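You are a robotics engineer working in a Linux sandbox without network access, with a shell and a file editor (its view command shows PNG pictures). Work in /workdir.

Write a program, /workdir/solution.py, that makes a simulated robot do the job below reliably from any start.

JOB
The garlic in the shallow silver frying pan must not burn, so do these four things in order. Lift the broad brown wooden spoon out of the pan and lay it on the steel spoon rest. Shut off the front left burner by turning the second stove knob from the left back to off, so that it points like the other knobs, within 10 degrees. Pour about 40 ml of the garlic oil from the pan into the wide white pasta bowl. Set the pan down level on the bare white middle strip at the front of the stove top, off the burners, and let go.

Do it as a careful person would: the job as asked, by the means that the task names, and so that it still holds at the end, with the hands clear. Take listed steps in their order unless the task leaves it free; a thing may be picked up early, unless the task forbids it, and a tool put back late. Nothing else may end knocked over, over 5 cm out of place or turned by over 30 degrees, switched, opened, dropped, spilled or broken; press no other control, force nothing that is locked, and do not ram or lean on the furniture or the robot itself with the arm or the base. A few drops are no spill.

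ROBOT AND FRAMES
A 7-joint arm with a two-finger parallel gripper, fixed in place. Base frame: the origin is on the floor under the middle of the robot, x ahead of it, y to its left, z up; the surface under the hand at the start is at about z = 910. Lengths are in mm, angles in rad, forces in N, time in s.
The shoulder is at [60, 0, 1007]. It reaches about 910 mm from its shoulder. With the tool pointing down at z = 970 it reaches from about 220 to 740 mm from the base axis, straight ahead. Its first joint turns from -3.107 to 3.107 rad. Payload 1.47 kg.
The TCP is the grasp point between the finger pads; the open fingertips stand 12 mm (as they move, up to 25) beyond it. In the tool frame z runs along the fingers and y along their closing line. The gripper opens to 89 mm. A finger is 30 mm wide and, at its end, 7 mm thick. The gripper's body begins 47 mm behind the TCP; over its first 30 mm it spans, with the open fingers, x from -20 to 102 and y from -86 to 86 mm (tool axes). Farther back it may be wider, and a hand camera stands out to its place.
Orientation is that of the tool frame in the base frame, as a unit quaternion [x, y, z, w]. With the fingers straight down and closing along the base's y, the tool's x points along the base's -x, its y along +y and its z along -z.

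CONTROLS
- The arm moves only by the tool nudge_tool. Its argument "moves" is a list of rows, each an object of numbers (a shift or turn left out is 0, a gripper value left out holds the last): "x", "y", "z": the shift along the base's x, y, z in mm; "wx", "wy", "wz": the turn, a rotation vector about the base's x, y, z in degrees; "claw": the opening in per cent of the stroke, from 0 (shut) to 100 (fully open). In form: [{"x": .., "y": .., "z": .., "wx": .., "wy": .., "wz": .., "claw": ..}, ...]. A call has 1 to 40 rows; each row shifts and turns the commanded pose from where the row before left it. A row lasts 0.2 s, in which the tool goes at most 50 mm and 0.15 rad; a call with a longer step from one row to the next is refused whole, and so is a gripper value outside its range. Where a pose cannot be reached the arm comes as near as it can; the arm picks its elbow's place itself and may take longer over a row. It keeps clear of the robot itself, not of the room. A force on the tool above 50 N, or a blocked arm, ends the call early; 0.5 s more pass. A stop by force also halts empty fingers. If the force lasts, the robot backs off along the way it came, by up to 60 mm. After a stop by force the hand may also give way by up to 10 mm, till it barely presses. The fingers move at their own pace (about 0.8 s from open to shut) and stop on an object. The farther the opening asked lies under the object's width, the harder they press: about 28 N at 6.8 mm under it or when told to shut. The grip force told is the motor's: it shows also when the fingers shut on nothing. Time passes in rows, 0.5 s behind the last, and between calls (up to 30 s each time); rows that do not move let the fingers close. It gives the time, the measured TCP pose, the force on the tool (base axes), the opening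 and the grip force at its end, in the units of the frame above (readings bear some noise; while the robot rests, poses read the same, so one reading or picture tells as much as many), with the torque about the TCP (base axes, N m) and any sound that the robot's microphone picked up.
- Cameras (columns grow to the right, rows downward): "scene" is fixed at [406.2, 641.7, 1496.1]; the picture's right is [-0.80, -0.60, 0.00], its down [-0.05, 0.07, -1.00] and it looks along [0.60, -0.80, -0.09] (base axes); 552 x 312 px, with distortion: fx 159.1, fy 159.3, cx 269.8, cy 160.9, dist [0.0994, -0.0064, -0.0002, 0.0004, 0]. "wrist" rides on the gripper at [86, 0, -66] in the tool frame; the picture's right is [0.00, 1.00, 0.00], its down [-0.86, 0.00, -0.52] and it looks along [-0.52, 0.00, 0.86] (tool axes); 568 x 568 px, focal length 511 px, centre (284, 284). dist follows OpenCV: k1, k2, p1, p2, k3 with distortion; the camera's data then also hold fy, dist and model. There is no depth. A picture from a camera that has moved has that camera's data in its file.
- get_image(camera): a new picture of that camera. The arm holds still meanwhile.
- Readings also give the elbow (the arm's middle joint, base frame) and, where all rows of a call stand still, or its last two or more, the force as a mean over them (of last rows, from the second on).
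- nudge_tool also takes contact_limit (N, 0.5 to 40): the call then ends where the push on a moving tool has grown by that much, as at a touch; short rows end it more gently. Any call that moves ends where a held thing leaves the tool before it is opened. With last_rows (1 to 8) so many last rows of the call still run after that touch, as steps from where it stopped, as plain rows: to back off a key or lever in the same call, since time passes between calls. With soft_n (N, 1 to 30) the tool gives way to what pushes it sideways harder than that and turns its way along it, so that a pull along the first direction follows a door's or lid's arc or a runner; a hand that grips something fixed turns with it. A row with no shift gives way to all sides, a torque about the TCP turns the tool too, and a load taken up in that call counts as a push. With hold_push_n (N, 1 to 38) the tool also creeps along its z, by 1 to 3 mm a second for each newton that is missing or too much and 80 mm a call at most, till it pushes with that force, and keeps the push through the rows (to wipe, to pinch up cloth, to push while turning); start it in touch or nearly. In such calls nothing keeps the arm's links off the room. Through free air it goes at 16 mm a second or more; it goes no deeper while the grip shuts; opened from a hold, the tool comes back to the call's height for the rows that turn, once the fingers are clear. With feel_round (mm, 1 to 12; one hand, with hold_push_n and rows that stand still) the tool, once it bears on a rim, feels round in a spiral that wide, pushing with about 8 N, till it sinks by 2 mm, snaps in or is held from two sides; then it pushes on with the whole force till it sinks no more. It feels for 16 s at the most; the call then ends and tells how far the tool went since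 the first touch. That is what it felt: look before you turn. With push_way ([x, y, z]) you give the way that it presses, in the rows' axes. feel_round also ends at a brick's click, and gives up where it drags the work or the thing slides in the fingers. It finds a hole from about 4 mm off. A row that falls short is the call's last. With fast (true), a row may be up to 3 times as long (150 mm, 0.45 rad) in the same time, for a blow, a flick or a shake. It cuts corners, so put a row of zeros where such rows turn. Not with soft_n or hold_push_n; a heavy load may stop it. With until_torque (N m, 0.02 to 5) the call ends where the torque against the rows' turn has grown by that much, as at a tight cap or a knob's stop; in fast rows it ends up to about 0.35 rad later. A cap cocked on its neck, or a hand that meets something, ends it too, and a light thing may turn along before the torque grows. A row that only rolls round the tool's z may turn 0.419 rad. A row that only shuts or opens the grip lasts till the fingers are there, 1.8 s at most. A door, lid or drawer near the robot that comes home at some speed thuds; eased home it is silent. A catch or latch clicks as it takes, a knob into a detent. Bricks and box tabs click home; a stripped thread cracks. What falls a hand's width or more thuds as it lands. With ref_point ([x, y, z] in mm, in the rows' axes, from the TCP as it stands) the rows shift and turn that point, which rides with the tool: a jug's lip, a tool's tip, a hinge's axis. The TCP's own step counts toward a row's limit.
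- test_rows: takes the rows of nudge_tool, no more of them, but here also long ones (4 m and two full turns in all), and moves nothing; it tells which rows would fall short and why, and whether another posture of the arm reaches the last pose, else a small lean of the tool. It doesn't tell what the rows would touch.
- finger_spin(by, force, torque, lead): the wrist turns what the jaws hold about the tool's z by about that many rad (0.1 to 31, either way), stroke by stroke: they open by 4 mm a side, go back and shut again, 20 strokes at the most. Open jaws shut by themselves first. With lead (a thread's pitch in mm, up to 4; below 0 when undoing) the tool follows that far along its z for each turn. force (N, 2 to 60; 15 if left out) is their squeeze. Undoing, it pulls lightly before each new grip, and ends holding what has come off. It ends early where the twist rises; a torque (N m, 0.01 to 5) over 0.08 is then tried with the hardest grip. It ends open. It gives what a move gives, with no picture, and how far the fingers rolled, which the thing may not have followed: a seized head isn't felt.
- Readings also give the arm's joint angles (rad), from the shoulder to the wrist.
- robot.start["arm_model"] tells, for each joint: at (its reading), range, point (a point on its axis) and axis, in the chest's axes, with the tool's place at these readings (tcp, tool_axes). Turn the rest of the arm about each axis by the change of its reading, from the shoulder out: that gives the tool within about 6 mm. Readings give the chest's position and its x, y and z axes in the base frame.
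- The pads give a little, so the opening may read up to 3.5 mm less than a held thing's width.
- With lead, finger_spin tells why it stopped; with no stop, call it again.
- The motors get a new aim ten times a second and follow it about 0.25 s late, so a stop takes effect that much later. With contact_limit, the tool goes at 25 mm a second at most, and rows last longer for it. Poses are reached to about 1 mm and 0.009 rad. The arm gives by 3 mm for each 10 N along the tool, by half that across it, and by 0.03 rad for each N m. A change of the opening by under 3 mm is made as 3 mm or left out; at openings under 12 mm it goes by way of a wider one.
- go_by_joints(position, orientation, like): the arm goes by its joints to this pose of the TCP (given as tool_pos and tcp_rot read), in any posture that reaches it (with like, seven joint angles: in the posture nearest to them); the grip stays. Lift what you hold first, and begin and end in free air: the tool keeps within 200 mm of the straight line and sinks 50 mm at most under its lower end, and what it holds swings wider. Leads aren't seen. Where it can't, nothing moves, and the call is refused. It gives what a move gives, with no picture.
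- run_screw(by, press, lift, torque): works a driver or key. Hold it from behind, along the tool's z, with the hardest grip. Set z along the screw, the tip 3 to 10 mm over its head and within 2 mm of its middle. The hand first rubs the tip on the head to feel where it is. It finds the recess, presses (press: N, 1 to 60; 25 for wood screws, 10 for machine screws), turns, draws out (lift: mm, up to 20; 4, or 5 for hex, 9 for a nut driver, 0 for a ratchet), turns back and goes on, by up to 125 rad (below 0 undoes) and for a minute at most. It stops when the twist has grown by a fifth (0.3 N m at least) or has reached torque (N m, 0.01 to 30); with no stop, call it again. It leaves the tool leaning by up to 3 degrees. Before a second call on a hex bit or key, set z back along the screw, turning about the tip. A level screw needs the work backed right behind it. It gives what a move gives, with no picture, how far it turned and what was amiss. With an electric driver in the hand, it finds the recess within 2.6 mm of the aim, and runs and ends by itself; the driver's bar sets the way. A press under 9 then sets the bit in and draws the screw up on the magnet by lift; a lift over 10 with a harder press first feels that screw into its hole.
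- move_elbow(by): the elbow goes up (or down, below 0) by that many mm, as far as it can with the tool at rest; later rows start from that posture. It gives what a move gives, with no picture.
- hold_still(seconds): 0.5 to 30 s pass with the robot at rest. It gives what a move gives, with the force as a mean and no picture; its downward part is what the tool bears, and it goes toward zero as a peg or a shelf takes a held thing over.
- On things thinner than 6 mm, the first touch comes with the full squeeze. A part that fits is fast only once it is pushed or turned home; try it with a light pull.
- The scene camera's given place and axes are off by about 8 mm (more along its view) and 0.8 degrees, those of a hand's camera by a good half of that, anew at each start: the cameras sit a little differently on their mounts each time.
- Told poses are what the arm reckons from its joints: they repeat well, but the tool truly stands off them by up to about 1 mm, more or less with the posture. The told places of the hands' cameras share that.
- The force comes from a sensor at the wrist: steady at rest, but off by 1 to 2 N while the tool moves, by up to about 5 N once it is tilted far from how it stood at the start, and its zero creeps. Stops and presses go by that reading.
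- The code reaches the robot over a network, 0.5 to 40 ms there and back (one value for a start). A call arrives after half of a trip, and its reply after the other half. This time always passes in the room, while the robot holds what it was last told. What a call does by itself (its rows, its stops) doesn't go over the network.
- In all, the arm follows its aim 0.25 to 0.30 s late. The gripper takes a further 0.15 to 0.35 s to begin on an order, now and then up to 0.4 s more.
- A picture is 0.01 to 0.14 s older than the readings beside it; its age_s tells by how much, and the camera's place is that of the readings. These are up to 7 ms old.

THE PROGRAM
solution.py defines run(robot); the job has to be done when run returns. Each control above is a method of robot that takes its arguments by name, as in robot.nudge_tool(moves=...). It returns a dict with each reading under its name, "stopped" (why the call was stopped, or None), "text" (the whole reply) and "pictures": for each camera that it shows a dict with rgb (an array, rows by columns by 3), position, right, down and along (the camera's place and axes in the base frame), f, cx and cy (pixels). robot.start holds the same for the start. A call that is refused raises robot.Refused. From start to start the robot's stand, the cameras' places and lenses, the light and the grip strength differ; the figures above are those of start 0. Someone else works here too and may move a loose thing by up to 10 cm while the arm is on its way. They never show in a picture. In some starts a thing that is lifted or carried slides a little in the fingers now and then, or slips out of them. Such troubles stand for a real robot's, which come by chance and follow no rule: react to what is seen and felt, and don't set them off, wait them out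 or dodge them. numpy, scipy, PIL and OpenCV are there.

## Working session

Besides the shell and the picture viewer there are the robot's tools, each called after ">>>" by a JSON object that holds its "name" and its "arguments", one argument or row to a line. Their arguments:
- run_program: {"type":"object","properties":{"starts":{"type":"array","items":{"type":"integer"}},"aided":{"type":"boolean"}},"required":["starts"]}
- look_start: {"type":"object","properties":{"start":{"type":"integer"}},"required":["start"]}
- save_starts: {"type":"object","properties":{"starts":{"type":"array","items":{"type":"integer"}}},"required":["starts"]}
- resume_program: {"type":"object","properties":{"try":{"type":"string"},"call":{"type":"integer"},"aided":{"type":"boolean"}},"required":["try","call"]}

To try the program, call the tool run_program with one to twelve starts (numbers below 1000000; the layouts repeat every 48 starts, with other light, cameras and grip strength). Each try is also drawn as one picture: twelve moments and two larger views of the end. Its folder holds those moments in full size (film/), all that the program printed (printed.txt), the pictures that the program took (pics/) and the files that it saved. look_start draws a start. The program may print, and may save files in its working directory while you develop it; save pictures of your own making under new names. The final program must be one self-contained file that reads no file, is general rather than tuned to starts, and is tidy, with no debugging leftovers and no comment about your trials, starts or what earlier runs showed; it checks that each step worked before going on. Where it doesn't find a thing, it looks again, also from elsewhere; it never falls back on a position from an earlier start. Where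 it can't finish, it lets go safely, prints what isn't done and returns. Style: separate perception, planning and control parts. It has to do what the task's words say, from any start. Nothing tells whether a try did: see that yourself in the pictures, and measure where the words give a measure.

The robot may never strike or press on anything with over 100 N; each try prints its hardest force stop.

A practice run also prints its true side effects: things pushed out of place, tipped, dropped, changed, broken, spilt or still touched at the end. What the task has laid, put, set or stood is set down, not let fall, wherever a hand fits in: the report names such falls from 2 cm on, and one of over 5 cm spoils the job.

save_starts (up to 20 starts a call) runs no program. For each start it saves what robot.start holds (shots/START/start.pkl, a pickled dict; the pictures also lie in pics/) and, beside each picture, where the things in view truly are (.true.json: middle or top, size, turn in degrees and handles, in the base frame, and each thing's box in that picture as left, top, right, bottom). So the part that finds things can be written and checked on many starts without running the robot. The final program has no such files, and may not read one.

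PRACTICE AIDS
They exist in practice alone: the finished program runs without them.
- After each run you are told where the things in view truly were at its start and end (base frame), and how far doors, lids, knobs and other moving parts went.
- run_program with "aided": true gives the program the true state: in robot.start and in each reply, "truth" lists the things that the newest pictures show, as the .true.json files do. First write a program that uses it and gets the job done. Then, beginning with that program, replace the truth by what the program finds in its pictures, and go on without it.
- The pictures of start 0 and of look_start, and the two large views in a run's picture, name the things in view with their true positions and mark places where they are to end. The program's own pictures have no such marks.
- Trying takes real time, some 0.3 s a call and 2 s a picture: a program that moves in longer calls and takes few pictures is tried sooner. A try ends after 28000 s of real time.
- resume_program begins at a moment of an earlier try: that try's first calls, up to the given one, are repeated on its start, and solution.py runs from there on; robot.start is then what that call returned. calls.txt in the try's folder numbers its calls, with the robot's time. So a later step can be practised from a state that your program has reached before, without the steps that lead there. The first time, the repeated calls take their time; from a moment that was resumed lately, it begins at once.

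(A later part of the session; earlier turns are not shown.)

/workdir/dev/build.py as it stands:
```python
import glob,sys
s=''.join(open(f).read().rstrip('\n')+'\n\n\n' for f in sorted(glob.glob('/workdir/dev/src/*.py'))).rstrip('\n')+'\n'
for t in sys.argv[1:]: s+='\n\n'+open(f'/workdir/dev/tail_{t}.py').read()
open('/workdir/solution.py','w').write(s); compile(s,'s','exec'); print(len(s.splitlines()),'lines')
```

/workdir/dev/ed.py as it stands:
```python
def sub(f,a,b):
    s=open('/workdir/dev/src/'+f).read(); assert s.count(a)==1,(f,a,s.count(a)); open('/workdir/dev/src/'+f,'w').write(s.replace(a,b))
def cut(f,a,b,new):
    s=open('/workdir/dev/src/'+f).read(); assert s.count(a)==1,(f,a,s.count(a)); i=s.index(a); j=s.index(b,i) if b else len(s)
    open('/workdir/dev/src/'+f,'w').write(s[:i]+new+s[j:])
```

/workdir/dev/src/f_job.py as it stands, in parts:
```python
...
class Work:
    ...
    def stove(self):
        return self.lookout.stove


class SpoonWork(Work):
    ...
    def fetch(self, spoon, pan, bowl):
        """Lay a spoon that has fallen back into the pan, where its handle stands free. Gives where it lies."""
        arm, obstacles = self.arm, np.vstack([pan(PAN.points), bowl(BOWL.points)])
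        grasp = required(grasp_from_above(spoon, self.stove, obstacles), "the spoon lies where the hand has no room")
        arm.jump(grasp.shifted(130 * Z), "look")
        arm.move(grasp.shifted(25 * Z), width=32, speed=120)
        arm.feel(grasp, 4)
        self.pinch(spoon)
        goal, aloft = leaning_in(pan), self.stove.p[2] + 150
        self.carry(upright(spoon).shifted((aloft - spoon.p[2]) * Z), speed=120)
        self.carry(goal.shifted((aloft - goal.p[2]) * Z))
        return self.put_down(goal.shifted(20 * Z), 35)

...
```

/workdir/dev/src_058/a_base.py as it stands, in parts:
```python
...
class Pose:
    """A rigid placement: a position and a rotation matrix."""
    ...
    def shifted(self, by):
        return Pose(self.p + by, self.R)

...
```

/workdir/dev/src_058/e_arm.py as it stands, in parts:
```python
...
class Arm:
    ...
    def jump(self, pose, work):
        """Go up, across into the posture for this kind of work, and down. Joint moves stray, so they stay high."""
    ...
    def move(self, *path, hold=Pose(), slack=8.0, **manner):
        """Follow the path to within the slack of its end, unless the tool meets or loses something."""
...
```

```bash
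cd /workdir/dev; python3 build.py drop log
```

```text
1488 lines
```

>>> {"name": "run_program", "arguments": {
  "starts": [111,112,113,114,115],
  "aided": true
}}

```text
start 111: the program ran to its end; ended at 78 s after 62 calls; force stops 0; side effects: wooden spoon was dropped, not set down; wooden spoon was let fall 13 cm into its place; picture: runs/060_start111/film.png
truly, at the start (base frame, mm): wooden spoon middle [369.0, -452.0, 985.0], turned 147.0 degrees; spoon rest middle [252.0, -711.0, 930.0], turned -91.0 degrees; front left burner knob middle [485.0, -303.0, 838.0], turned to 90.0 degrees (shut 0.0, open 165.0); frying pan middle [408.0, -429.0, 978.0], turned 152.0 degrees; pasta bowl middle [62.0, -469.0, 956.0], turned 180.0 degrees; stove middle strip top [281.0, -435.0, 914.0], turned 180.0 degrees; burner grate middle [62.0, -473.0, 922.0], turned 180.0 degrees; back right burner knob middle [-19.0, -303.0, 838.0], turned to 0.0 degrees (shut 0.0, open 165.0); front right burner knob middle [81.0, -303.0, 838.0], turned to 0.0 degrees (shut 0.0, open 165.0); stock pot lid middle [62.0, -699.0, 1094.0], turned -90.0 degrees
truly, at the end (base frame, mm): wooden spoon middle [270.0, -383.0, 919.0], turned 131.0 degrees; spoon rest middle [252.0, -711.0, 930.0], turned -91.0 degrees; front left burner knob middle [485.0, -303.0, 838.0], turned to 90.0 degrees (shut 0.0, open 165.0); frying pan middle [408.0, -429.0, 978.0], turned 152.0 degrees; pasta bowl middle [62.0, -469.0, 956.0], turned 180.0 degrees; stove middle strip top [281.0, -435.0, 914.0], turned 180.0 degrees; burner grate middle [62.0, -473.0, 922.0], turned 180.0 degrees; stock pot lid middle [62.0, -699.0, 1094.0], turned -90.0 degrees; stock pot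 middle [62.0, -699.0, 1003.0], turned -90.0 degrees; oven knob middle [283.0, -303.0, 838.0], turned to 0.0 degrees (shut 0.0, open 265.0); burner grate middle [500.0, -473.0, 922.0], turned 180.0 degrees; burner grate middle [62.0, -696.0, 922.0], turned 0.0 degrees; front right burner knob middle [81.0, -303.0, 838.0], turned to 0.0 degrees (shut 0.0, open 165.0); saucepan middle [424.0, -684.0, 993.0], turned 154.0 degrees; cast iron griddle middle [552.0, -700.0, 1027.0], turned 30.0 degrees; back right burner knob middle [-19.0, -303.0, 838.0], turned to 0.0 degrees (shut 0.0, open 165.0)
truly, parts that move: front left burner knob turns from 0 (shut) to 165 (open) degrees: 90 at the start, 90 to 90 on the way, 90 at the end; back right burner knob turns from 0 (shut) to 165 (open) degrees: 0 at the start, 0 to 0 on the way, 0 at the end; front right burner knob turns from 0 (shut) to 165 (open) degrees: 0 at the start, 0 to 0 on the way, 0 at the end; oven knob turns from 0 (shut) to 265 (open) degrees: 0 at the start, 0 to 0 on the way, 0 at the end; back left burner knob turns from 0 (shut) to 165 (open) degrees: 0 at the start, 0 to 0 on the way, 0 at the end
dropped at 2 0.5 [ 221. -335. 1095.] 38.9
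Trouble: the held thing left the tool
Trouble: the spoon lies where the hand has no room
Trouble: the spoon lies where the hand has no room
77.9

start 112: the program ran to its end; ended at 80 s after 63 calls; force stops 0; side effects: wooden spoon was dropped, not set down; wooden spoon was let fall 10 cm into its place; picture: runs/060_start112/film.png
truly, at the start (base frame, mm): wooden spoon middle [369.0, -552.0, 985.0], turned 147.0 degrees; spoon rest middle [252.0, -811.0, 930.0], turned -91.0 degrees; front left burner knob middle [485.0, -403.0, 838.0], turned to 90.0 degrees (shut 0.0, open 165.0); frying pan middle [408.0, -529.0, 978.0], turned 152.0 degrees; pasta bowl middle [62.0, -569.0, 956.0], turned 180.0 degrees; stove middle strip top [281.0, -535.0, 914.0], turned 180.0 degrees; oven knob middle [283.0, -403.0, 838.0], turned to 0.0 degrees (shut 0.0, open 265.0)
truly, at the end (base frame, mm): wooden spoon middle [196.0, -504.0, 919.0], turned 105.0 degrees; spoon rest middle [252.0, -811.0, 930.0], turned -91.0 degrees; front left burner knob middle [485.0, -403.0, 838.0], turned to 90.0 degrees (shut 0.0, open 165.0); frying pan middle [408.0, -529.0, 978.0], turned 152.0 degrees; pasta bowl middle [62.0, -569.0, 956.0], turned 180.0 degrees; stove middle strip top [281.0, -535.0, 914.0], turned 180.0 degrees; burner grate middle [62.0, -573.0, 922.0], turned 180.0 degrees; stock pot lid middle [62.0, -799.0, 1094.0], turned -90.0 degrees; stock pot middle [62.0, -799.0, 1003.0], turned -90.0 degrees; oven knob middle [283.0, -403.0, 838.0], turned to 0.0 degrees (shut 0.0, open 265.0); burner grate middle [500.0, -573.0, 922.0], turned 180.0 degrees; saucepan middle [424.0, -784.0, 993.0], turned 154.0 degrees; cast iron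 griddle middle [552.0, -800.0, 1027.0], turned 30.0 degrees
truly, parts that move: front left burner knob turns from 0 (shut) to 165 (open) degrees: 90 at the start, 90 to 90 on the way, 90 at the end; oven knob turns from 0 (shut) to 265 (open) degrees: 0 at the start, 0 to 0 on the way, 0 at the end; back left burner knob turns from 0 (shut) to 165 (open) degrees: 0 at the start, 0 to 0 on the way, 0 at the end; front right burner knob turns from 0 (shut) to 165 (open) degrees: 0 at the start, 0 to 0 on the way, 0 at the end; back right burner knob turns from 0 (shut) to 165 (open) degrees: 0 at the start, 0 to 0 on the way, 0 at the end
dropped at 2 0.95 [ 215. -404. 1090.] 39.8
Trouble: the held thing left the tool
Trouble: the spoon lies where the hand has no room
Trouble: the spoon lies where the hand has no room
79.9

start 113: the program ran to its end; ended at 119 s after 85 calls; force stops 0; side effects: none; picture: runs/060_start113/film.png
truly, at the start (base frame, mm): wooden spoon middle [419.0, -452.0, 985.0], turned 147.0 degrees; spoon rest middle [302.0, -711.0, 930.0], turned -91.0 degrees; front left burner knob middle [535.0, -303.0, 838.0], turned to 90.0 degrees (shut 0.0, open 165.0); frying pan middle [458.0, -429.0, 978.0], turned 152.0 degrees; pasta bowl middle [112.0, -469.0, 956.0], turned 180.0 degrees; stove middle strip top [331.0, -435.0, 914.0], turned 180.0 degrees; hood light knob middle [100.0, -421.0, 1655.0], turned to 90.0 degrees (shut 0.0, open 90.0); burner grate middle [112.0, -472.0, 922.0], turned 180.0 degrees; stock pot lid middle [112.0, -699.0, 1094.0], turned -90.0 degrees
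truly, at the end (base frame, mm): wooden spoon middle [290.0, -700.0, 944.0], turned 94.0 degrees; spoon rest middle [302.0, -711.0, 930.0], turned -91.0 degrees; front left burner knob middle [535.0, -303.0, 838.0], turned to 90.0 degrees (shut 0.0, open 165.0); frying pan middle [458.0, -429.0, 978.0], turned 152.0 degrees; pasta bowl middle [112.0, -469.0, 956.0], turned 180.0 degrees; stove middle strip top [331.0, -435.0, 914.0], turned 180.0 degrees; stock pot lid middle [112.0, -699.0, 1094.0], turned -90.0 degrees; burner grate middle [112.0, -472.0, 922.0], turned 180.0 degrees; stock pot middle [112.0, -699.0, 1003.0], turned -90.0 degrees; burner grate middle [112.0, -696.0, 922.0], turned 0.0 degrees; burner grate middle [550.0, -472.0, 922.0], turned -180.0 degrees; oven knob middle [333.0, -303.0, 838.0], turned to 0.0 degrees (shut 0.0, open 265.0); saucepan middle [475.0, -684.0, 993.0], turned 155.0 degrees; cast iron griddle middle [602.0, -699.0, 1027.0], turned 30.0 degrees; front right burner knob middle [131.0, -303.0, 838.0], turned to 0.0 degrees (shut 0.0, open 165.0)
truly, parts that move: front left burner knob turns from 0 (shut) to 165 (open) degrees: 90 at the start, 90 to 90 on the way, 90 at the end; hood light knob turns from 0 (shut) to 90 (open) degrees: 90 at the start, 90 to 90 on the way, 90 at the end; oven knob turns from 0 (shut) to 265 (open) degrees: 0 at the start, 0 to 0 on the way, 0 at the end; back left burner knob turns from 0 (shut) to 165 (open) degrees: 0 at the start, 0 to 0 on the way, 0 at the end; front right burner knob turns from 0 (shut) to 165 (open) degrees: 0 at the start, 0 to 0 on the way, 0 at the end
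dropped at 3 0.3 [ 273. -359. 1068.] 43.3
Trouble: the held thing left the tool
Done: the spoon lies on its rest
118.7

start 114: the program ran to its end; ended at 93 s after 74 calls; force stops 0; side effects: wooden spoon was dropped, not set down; wooden spoon was let fall 5 cm into its place; picture: runs/060_start114/film.png
truly, at the start (base frame, mm): wooden spoon middle [469.0, -502.0, 985.0], turned 147.0 degrees; spoon rest middle [352.0, -761.0, 930.0], turned -91.0 degrees; front left burner knob middle [585.0, -353.0, 838.0], turned to 90.0 degrees (shut 0.0, open 165.0); frying pan middle [508.0, -479.0, 978.0], turned 152.0 degrees; pasta bowl middle [162.0, -519.0, 956.0], turned 180.0 degrees; stove middle strip top [381.0, -485.0, 914.0], turned 180.0 degrees
truly, at the end (base frame, mm): wooden spoon middle [331.0, -641.0, 950.0], turned 96.0 degrees; spoon rest middle [352.0, -761.0, 930.0], turned -91.0 degrees; front left burner knob middle [585.0, -353.0, 838.0], turned to 90.0 degrees (shut 0.0, open 165.0); frying pan middle [508.0, -479.0, 978.0], turned 152.0 degrees; pasta bowl middle [162.0, -519.0, 956.0], turned 180.0 degrees; stove middle strip top [381.0, -485.0, 914.0], turned 180.0 degrees; stock pot lid middle [162.0, -749.0, 1094.0], turned -90.0 degrees; burner grate middle [162.0, -523.0, 922.0], turned 180.0 degrees; stock pot middle [162.0, -749.0, 1003.0], turned -90.0 degrees; burner grate middle [162.0, -746.0, 922.0], turned 0.0 degrees; burner grate middle [600.0, -523.0, 922.0], turned 180.0 degrees; saucepan middle [524.0, -734.0, 993.0], turned 154.0 degrees; oven knob middle [383.0, -353.0, 838.0], turned to 0.0 degrees (shut 0.0, open 265.0); cast iron griddle middle [652.0, -750.0, 1027.0], turned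 30.0 degrees; front right burner knob middle [181.0, -353.0, 838.0], turned to 0.0 degrees (shut 0.0, open 165.0)
truly, parts that move: front left burner knob turns from 0 (shut) to 165 (open) degrees: 90 at the start, 90 to 90 on the way, 90 at the end; hood light knob turns from 0 (shut) to 90 (open) degrees: 90 at the start, 90 to 90 on the way, 90 at the end; oven knob turns from 0 (shut) to 265 (open) degrees: 0 at the start, 0 to 0 on the way, 0 at the end; back left burner knob turns from 0 (shut) to 165 (open) degrees: 0 at the start, 0 to 0 on the way, 0 at the end; front right burner knob turns from 0 (shut) to 165 (open) degrees: 0 at the start, 0 to 0 on the way, 0 at the end
dropped at 3 0.6 [ 324. -511. 1038.] 41.9
Trouble: the held thing left the tool
Trouble: the arm does not reach its goal
Trouble: the arm does not reach its goal
93.1

start 115: the program ran to its end; ended at 81 s after 62 calls; force stops 0; side effects: wooden spoon was dropped, not set down; wooden spoon was let fall 12 cm into its place; picture: runs/060_start115/film.png
truly, at the start (base frame, mm): wooden spoon middle [419.0, -502.0, 985.0], turned 147.0 degrees; spoon rest middle [302.0, -761.0, 930.0], turned -91.0 degrees; front left burner knob middle [535.0, -353.0, 838.0], turned to 90.0 degrees (shut 0.0, open 165.0); frying pan middle [458.0, -479.0, 978.0], turned 152.0 degrees; pasta bowl middle [112.0, -519.0, 956.0], turned 180.0 degrees; stove middle strip top [331.0, -485.0, 914.0], turned 180.0 degrees
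truly, at the end (base frame, mm): wooden spoon middle [270.0, -467.0, 919.0], turned 120.0 degrees; spoon rest middle [302.0, -761.0, 930.0], turned -91.0 degrees; front left burner knob middle [535.0, -353.0, 838.0], turned to 90.0 degrees (shut 0.0, open 165.0); frying pan middle [458.0, -479.0, 978.0], turned 152.0 degrees; pasta bowl middle [112.0, -519.0, 956.0], turned 180.0 degrees; stove middle strip top [331.0, -485.0, 914.0], turned 180.0 degrees; burner grate middle [112.0, -523.0, 922.0], turned 180.0 degrees; stock pot lid middle [112.0, -749.0, 1094.0], turned -90.0 degrees; stock pot middle [112.0, -749.0, 1003.0], turned -90.0 degrees; oven knob middle [333.0, -353.0, 838.0], turned to 0.0 degrees (shut 0.0, open 265.0); burner grate middle [550.0, -523.0, 922.0], turned 180.0 degrees; burner grate middle [112.0, -746.0, 922.0], turned 0.0 degrees; front right burner knob middle [131.0, -353.0, 838.0], turned to 0.0 degrees (shut 0.0, open 165.0); saucepan middle [474.0, -734.0, 993.0], turned 154.0 degrees; cast iron griddle middle [602.0, -750.0, 1027.0], turned 30.0 degrees; back right burner knob middle [31.0, -353.0, 838.0], turned to 0.0 degrees (shut 0.0, open 165.0)
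truly, parts that move: front left burner knob turns from 0 (shut) to 165 (open) degrees: 90 at the start, 90 to 90 on the way, 90 at the end; oven knob turns from 0 (shut) to 265 (open) degrees: 0 at the start, 0 to 0 on the way, 0 at the end; back left burner knob turns from 0 (shut) to 165 (open) degrees: 0 at the start, 0 to 0 on the way, 0 at the end; front right burner knob turns from 0 (shut) to 165 (open) degrees: 0 at the start, 0 to 0 on the way, 0 at the end; back right burner knob turns from 0 (shut) to 165 (open) degrees: 0 at the start, 0 to 0 on the way, 0 at the end
dropped at 2 0.75 [ 266. -364. 1093.] 40.5
Trouble: the held thing left the tool
Trouble: the spoon lies where the hand has no room
Trouble: the spoon lies where the hand has no room
80.5
```

View /workdir/runs/060_start115/film.png

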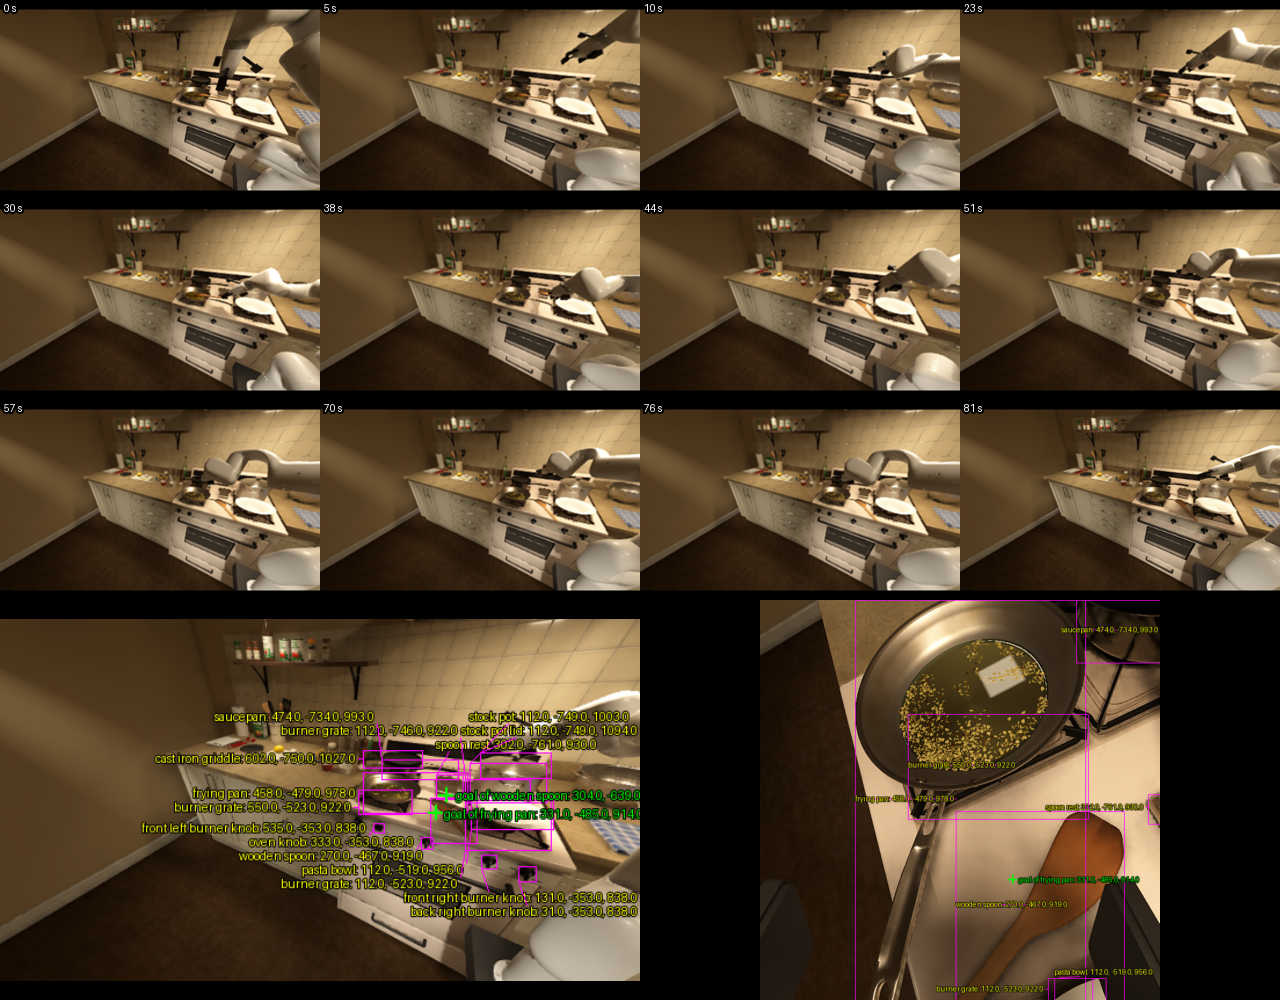

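```bash
cd /workdir/runs; for s in 111 112 114 115; do echo == $s; cat 060_start$s/log.txt | cut -c1-170; done
```

```text
== 111
0.0 brightest_bearing -88.0 []
4.4 #1 find_stove STOVE 0.42/0.22 253 OK [ 278.2 -315.   914. ] 90.5 0.0 0.0 w 88.8 fz 0.1
15.8 #6 refine_stove STOVE 0.56/0.38 839 OK [ 280.7 -307.9  914. ] 89.9 0.0 0.0 w 88.8 fz -1.4
15.8 #6 find_spoon SPOON 0.80/0.30 575 OK [ 371.4 -449.1  985. ] 146.8 17.4 17.4 w 88.8 fz -1.4
15.8 #6 find_rest REST 0.66/0.35 328 OK [ 253.3 -589.8  914. ] 89.0 0.0 0.0 w 88.8 fz -1.4
15.8 #6 find_pan PAN_RIM 0.90/0.33 393 OK [ 496.9 -478.6  934. ] 151.6 0.0 0.0 w 88.8 fz -1.4
24.2 #7 spoon_still_at SPOON 0.76/0.40 164 OK [ 370.9 -449.3  986.3] 147.0 17.2 17.2 w 31.5 fz -0.4
33.9 #8 spoon_sag SPOON 0.90/0.55 62 OK [ 373.7 -449.9 1057.8] 160.4 17.1 17.1 w 21.6 fz -1.3
33.9 spoon_sag 0.0 []
58.9 #15 find_spoon SPOON 0.55/0.30 655 OK [ 271.9 -384.5  929.7] 133.0 8.2 9.4 w 88.8 fz -1.6
58.9 #15 find_rest REST 0.68/0.35 533 OK [ 253.6 -589.8  914. ] 88.8 0.0 0.0 w 88.8 fz -1.6
58.9 #15 find_pan PAN_RIM 0.90/0.33 447 OK [ 497.  -478.8  934.2] 151.7 0.0 0.0 w 88.8 fz -1.6
58.9 #15 find_bowl BOWL 0.93/0.30 202 OK [  60.9 -469.9  934. ] 0.0 0.0 0.0 w 88.8 fz -1.6
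77.9 #22 find_spoon SPOON 0.55/0.30 652 OK [ 271.1 -383.7  929.1] 133.1 8.6 9.6 w 88.8 fz -1.4
77.9 #22 find_rest REST 0.73/0.35 533 OK [ 253.4 -589.9  914. ] 89.1 0.0 0.0 w 88.8 fz -1.4
77.9 #22 find_pan PAN_RIM 0.87/0.33 440 OK [ 497.2 -478.9  933.7] 151.6 0.0 0.0 w 88.8 fz -1.4
77.9 #22 find_bowl BOWL 0.93/0.30 203 OK [  61.1 -469.8  934. ] 0.0 0.0 0.0 w 88.8 fz -1.4
77.9 joints [-1.8 -1.2 -1.1  1.6 -0.9  0.4 -1.2] [ 0.1 -0.2  0.7  2.6  0.8  1.9  1.4]
== 112
0.0 brightest_bearing -85.0 []
4.9 #1 find_stove STOVE 0.54/0.22 302 OK [ 285.9 -404.8  914. ] 89.8 0.0 0.0 w 88.9 fz -0.1
15.8 #6 refine_stove STOVE 0.60/0.38 895 OK [ 281.7 -406.4  914. ] 89.9 0.0 0.0 w 88.9 fz 1.6
15.8 #6 find_spoon SPOON 0.82/0.30 614 OK [ 371.8 -548.2  985.2] 147.1 17.2 17.4 w 88.9 fz 1.6
15.8 #6 find_rest REST 0.72/0.35 319 OK [ 254.4 -688.9  914. ] 89.3 0.0 0.0 w 88.9 fz 1.6
15.8 #6 find_pan PAN_RIM 0.91/0.33 402 OK [ 497.9 -577.6  934.4] 151.7 0.0 0.0 w 88.9 fz 1.6
24.6 #7 spoon_still_at SPOON 0.78/0.40 164 OK [ 372.4 -548.5  985.6] 147.2 17.1 17.3 w 31.5 fz 0.6
34.2 #8 spoon_sag SPOON 0.84/0.55 70 OK [ 373.5 -548.6 1051.2] 160.8 21.2 21.4 w 21.7 fz 0.0
34.2 spoon_sag 0.0 []
60.6 #15 find_spoon SPOON 0.67/0.30 625 OK [ 201.7 -504.2  917.9] 104.8 -0.1 2.1 w 88.9 fz 1.3
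60.6 #15 find_rest REST 0.77/0.35 535 OK [ 254.3 -689.2  914. ] 89.2 0.0 0.0 w 88.9 fz 1.3
60.6 #15 find_pan PAN_RIM 0.90/0.33 470 OK [ 497.6 -577.6  934.5] 151.5 0.0 0.0 w 88.9 fz 1.3
60.6 #15 find_bowl BOWL 0.92/0.30 225 OK [  61.6 -569.8  934. ] 0.0 0.0 0.0 w 88.9 fz 1.3
79.9 #22 find_spoon SPOON 0.65/0.30 622 OK [ 201.7 -503.9  918.4] 104.8 -0.1 1.9 w 88.9 fz 1.4
79.9 #22 find_rest REST 0.75/0.35 533 OK [ 254.4 -689.1  914. ] 89.2 0.0 0.0 w 88.9 fz 1.4
79.9 #22 find_pan PAN_RIM 0.91/0.33 473 OK [ 497.6 -577.7  934.4] 151.6 0.0 0.0 w 88.9 fz 1.4
79.9 #22 find_bowl BOWL 0.90/0.30 225 OK [  61.8 -569.7  934. ] 0.0 0.0 0.0 w 88.9 fz 1.4
79.9 joints [-1.4 -0.7 -1.4  1.3 -0.9  0.3 -1.3] [0.3 0.3 0.6 2.5 1.2 1.8 2.4]
== 114
0.0 brightest_bearing -81.0 []
4.4 #1 find_stove STOVE 0.61/0.22 289 OK [ 386.  -361.5  914. ] 89.9 0.0 0.0 w 88.9 fz 0.0
15.2 #6 refine_stove STOVE 0.64/0.38 867 OK [ 380.1 -356.7  914. ] 89.8 0.0 0.0 w 88.9 fz 0.2
15.2 #6 find_spoon SPOON 0.76/0.30 590 OK [ 470.2 -498.4  984.6] 146.9 17.5 17.6 w 88.9 fz 0.2
15.2 #6 find_rest REST 0.70/0.35 322 OK [ 352.4 -639.   914. ] 89.2 0.0 0.0 w 88.9 fz 0.2
15.2 #6 find_pan PAN_RIM 0.88/0.33 386 OK [ 595.8 -527.7  933.9] 151.6 0.0 0.0 w 88.9 fz 0.2
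23.9 #7 spoon_still_at SPOON 0.79/0.40 152 OK [ 470.8 -498.   985.5] 147.0 17.3 17.4 w 31.5 fz 0.2
33.6 #8 spoon_sag SPOON 0.80/0.55 64 OK [ 471.2 -497.2 1048.7] 160.8 21.9 22.0 w 21.7 fz -0.4
33.6 spoon_sag 1.2 []
37.1 #9 spoon_sag SPOON 0.79/0.55 63 OK [ 322.  -478.8 1043.7] 94.4 21.7 21.8 w 21.7 fz -0.4
37.1 spoon_sag 0.4 []
63.0 #16 find_spoon SPOON 0.80/0.30 882 OK [ 334.8 -641.3  949.7] 96.2 3.0 3.1 w 88.9 fz 0.1
63.0 #16 find_rest REST 0.49/0.35 420 OK [ 369.4 -640.2  914. ] 83.9 0.0 0.0 w 88.9 fz 0.1
63.0 #16 find_pan PAN_RIM 0.87/0.33 445 OK [ 595.9 -527.8  934. ] 151.7 0.0 0.0 w 88.9 fz 0.1
63.0 #16 find_bowl BOWL 0.90/0.30 205 OK [ 160.6 -519.6  934. ] 0.0 0.0 0.0 w 88.9 fz 0.1
66.7 REFUSED it found no way there; nothing moved
69.5 REFUSED it found no way there; nothing moved
86.0 #23 find_spoon SPOON 0.80/0.30 879 OK [ 334.7 -640.9  950.3] 96.1 3.0 3.8 w 88.9 fz 0.2
86.0 #23 find_rest REST 0.51/0.35 417 OK [ 369.6 -640.2  914. ] 83.8 0.0 0.0 w 88.9 fz 0.2
86.0 #23 find_pan PAN_RIM 0.85/0.33 444 OK [ 595.9 -527.8  934. ] 151.7 0.0 0.0 w 88.9 fz 0.2
86.0 #23 find_bowl BOWL 0.93/0.30 204 OK [ 160.5 -519.5  934. ] 0.0 0.0 0.0 w 88.9 fz 0.2
89.5 REFUSED it found no way there; nothing moved
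92.2 REFUSED it found no way there; nothing moved
93.1 joints [-2.1 -0.8 -1.3  0.3 -0.9  0.4 -1.1] [0.3 0.7 1.  2.4 1.  2.2 2. ]
== 115
0.0 brightest_bearing -84.0 []
5.4 #1 find_stove STOVE 0.50/0.22 298 OK [ 336.5 -352.8  914. ] 90.0 0.0 0.0 w 88.8 fz 0.5
17.1 #6 refine_stove STOVE 0.64/0.38 879 OK [ 330.8 -357.3  914. ] 90.0 0.0 0.0 w 88.8 fz -0.5
17.1 #6 find_spoon SPOON 0.77/0.30 602 OK [ 421.3 -498.3  984.9] 147.0 17.6 17.6 w 88.8 fz -0.5
17.1 #6 find_rest REST 0.70/0.35 316 OK [ 304.3 -639.3  914. ] 89.2 0.0 0.0 w 88.8 fz -0.5
17.1 #6 find_pan PAN_RIM 0.89/0.33 393 OK [ 547.  -527.7  934. ] 151.8 0.0 0.0 w 88.8 fz -0.5
24.8 #7 spoon_still_at SPOON 0.78/0.40 162 OK [ 422.  -498.3  985.5] 147.2 17.4 17.4 w 31.5 fz 0.0
34.9 #8 spoon_sag SPOON 0.81/0.55 64 OK [ 421.5 -498.7 1047.8] 160.6 22.3 22.3 w 21.6 fz -0.9
34.9 spoon_sag 1.1 []
61.1 #15 find_spoon SPOON 0.65/0.30 698 OK [ 274.2 -465.9  918.3] 119.5 -0.1 2.1 w 88.8 fz -0.8
61.1 #15 find_rest REST 0.74/0.35 534 OK [ 304.1 -639.5  914. ] 89.2 0.0 0.0 w 88.8 fz -0.8
61.1 #15 find_pan PAN_RIM 0.88/0.33 454 OK [ 546.9 -528.   933.6] 151.6 0.0 0.0 w 88.8 fz -0.8
61.1 #15 find_bowl BOWL 0.90/0.30 201 OK [ 111.5 -520.3  934. ] 0.0 0.0 0.0 w 88.8 fz -0.8
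80.5 #22 find_spoon SPOON 0.64/0.30 694 OK [ 273.4 -465.3  918.4] 119.7 -0.7 0.7 w 88.8 fz -1.0
80.5 #22 find_rest REST 0.75/0.35 537 OK [ 304.  -639.6  914. ] 89.3 0.0 0.0 w 88.8 fz -1.0
80.5 #22 find_pan PAN_RIM 0.86/0.33 453 OK [ 547.  -527.8  933.9] 151.6 0.0 0.0 w 88.8 fz -1.0
80.5 #22 find_bowl BOWL 0.89/0.30 200 OK [ 111.5 -520.1  934. ] 0.0 0.0 0.0 w 88.8 fz -1.0
80.5 joints [-1.9 -0.9 -1.3  1.3 -0.9  0.4 -1.2] [0.2 0.  0.9 2.5 1.  2.2 2.3]
```

```bash
cd /workdir/dev; cat t60.py; python3 t60.py 2>&1 | tail -50; grep -l "left the tool\|slipped" ../runs/*/printed.txt
```

```text
from h import *
import re
for d in sorted(glob.glob('/workdir/runs/0[45]*')):
    name=os.path.basename(d)
    if name<'049' or not os.path.exists(d+'/log.txt'): continue
    L=open(d+'/log.txt').read().splitlines()
    sag=[l.split()[2] for l in L if re.match(r'[\d.]+ spoon_sag',l)]
    left=[l.split()[0] for l in L if 'left the tool' in l]
    w=[float(l.split()[-3]) for l in L if 'pan_in_hand' in l]
    rec=pickle.load(open(d+'/rec.pkl','rb')); out=[]
    for r in rec:
        t=[x for x in r['truth'] if x['name']=='wooden spoon']
        if r['tag'].startswith('carry') and t and 12<r['w']<28:
            tool=Pose(*r['tool']); sp=Pose.of(t[0]['centre'],t[0]['yaw'],t[0]['tilt'])@Pose((0,-4.5,0))
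            g=tool.inverse()(sp(SPOON_GRIP_AT)); out.append('(%.0f %.0f)'%(g[0],g[2]))
    print(name,'sag',sag,'left',left,'panw %.0f..%.0f'%(min(w),max(w)) if w else '',' '.join(out))
049_start101 sag [] left [] panw 34..36 (3 17) (2 16) (4 15)
049_start102 sag [] left [] panw 34..36 (4 16) (5 14) (4 15)
049_start103 sag [] left [] panw 36..40 (4 15) (2 17) (4 17)
049_start104 sag [] left [] panw 38..38 (5 16) (6 16) (6 16)
049_start105 sag [] left [] panw 38..45 (4 14) (4 13) (5 13)
049_start106 sag [] left [] panw 32..37 (-5 25) (-6 25) (-4 24)
050_start106 sag ['0.0', '0.0', '0.0', '0.0'] left []  (3 15) (4 15) (3 15) (4 15)
050_start107 sag ['0.3', '0.0', '0.0', '0.0'] left [] panw 35..36 (2 16) (3 15) (3 15) (3 15)
050_start108 sag ['0.0', '0.0', '0.0', '0.0'] left [] panw 36..37 (5 15) (6 15) (5 15) (5 15)
050_start109 sag ['0.3', '0.0', '0.0', '0.0'] left [] panw 37..40 (4 16) (5 15) (4 16) (4 16)
050_start110 sag ['0.0', '0.0', '0.0', '0.0'] left [] panw 36..36 (3 16) (4 14) (4 14) (5 15)
050_start111 sag ['0.1', '0.0', '0.0', '0.0'] left []  (2 17) (3 16) (4 16) (3 16)
051_start105 sag ['0.0', '0.0', '0.0', '0.0'] left [] panw 38..55 (4 15) (4 14) (3 14) (4 13)
051_start106 sag ['0.0', '0.0', '0.0', '0.0'] left [] panw 36..37 (4 16) (4 16) (3 16) (4 15)
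051_start109 sag ['0.0', '4.6', '22.2', '7.1'] left ['35.4'] panw 37..39 (4 13) (6 13) (8 11) (9 10)
051_start110 sag ['0.0', '0.0', '0.0', '0.0'] left [] panw 37..38 (3 15) (3 15) (4 14) (4 15)
051_start111 sag ['0.0', '0.0', '0.0', '0.0'] left [] panw 40..40 (4 17) (4 17) (4 17) (4 17)
058_start112 sag ['0.0', '0.0', '0.0', '0.0'] left [] panw 34..41 (4 16) (3 15) (5 14) (3 16)
058_start113 sag ['0.0', '0.0', '0.0', '0.0'] left [] panw 37..37 (3 15) (4 14) (5 13) (4 14)
058_start114 sag ['2.3', '0.1', '0.0', '0.0'] left [] panw 36..37 (4 16) (5 16) (4 16) (5 16)
058_start115 sag ['0.0', '0.0', '0.6', '0.9'] left [] panw 35..38 (4 15) (4 15) (4 14) (4 15)
058_start116 sag ['0.0', '3.1', '2.7', '3.4'] left [] panw 35..38 (5 16) (5 16) (10 13) (13 12)
058_start117 sag ['31.9', '0.0', '0.0', '0.0', '0.0'] left ['38.1'] panw 34..37 (-7 28) (-13 17) (-13 17) (-10 14) (-2 9)
058_start118 sag ['0.0', '4.8', '2.2', '2.4'] left [] panw 36..40 (4 16) (4 15) (4 15) (4 15)
058_start119 sag ['0.4', '0.0', '0.0', '2.6'] left [] panw 36..38 (5 15) (4 16) (7 15) (7 14)
059_start111 sag ['0.3', '0.0', '0.0', '0.0'] left []  (5 17) (-12 24) (-13 24) (-14 24)
059_start112 sag ['0.0', '54.7', '105.5', '106.6', '101.4'] left []  (4 15) (-12 23) (-13 23) (-13 23) (-10 23)
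059_start113 sag ['0.0', '0.0'] left []  (3 15) (5 13)
059_start114 sag ['60.6', '0.0', '51.6', '58.6', '80.7', '81.6'] left ['77.0']  (-10 32) (-12 32) (-11 21) (-11 21) (-10 20) (-13 17)
059_start115 sag ['36.1', '29.3', '40.8', '40.2'] left ['34.0']  (-8 27) (-6 26) (-7 26) (-7 26)
../runs/016_start0/printed.txt
../runs/020_start0/printed.txt
../runs/024_start0/printed.txt
../runs/031_start8/printed.txt
../runs/051_start109/printed.txt
../runs/058_start117/printed.txt
../runs/059_start111/printed.txt
../runs/059_start112/printed.txt
../runs/059_start113/printed.txt
../runs/059_start114/printed.txt
../runs/059_start115/printed.txt
../runs/060_start111/printed.txt
../runs/060_start112/printed.txt
../runs/060_start113/printed.txt
../runs/060_start114/printed.txt
../runs/060_start115/printed.txt
```

```bash
cd /workdir/dev; python3 - <<'E'
from ed import *
sub('f_job.py','''        arm.jump(grasp.shifted(130 * Z), "look")
        arm.move(grasp.shifted(25 * Z), width=32, speed=120)
''','''        arm.jump(Pose(self.stove([0, 0, 310]), grasp.R), "look")
        arm.move(grasp.shifted(130 * Z), width=32)
        arm.move(grasp.shifted(25 * Z), speed=120)
''')
E
python3 build.py log
```

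```text
1471 lines
```

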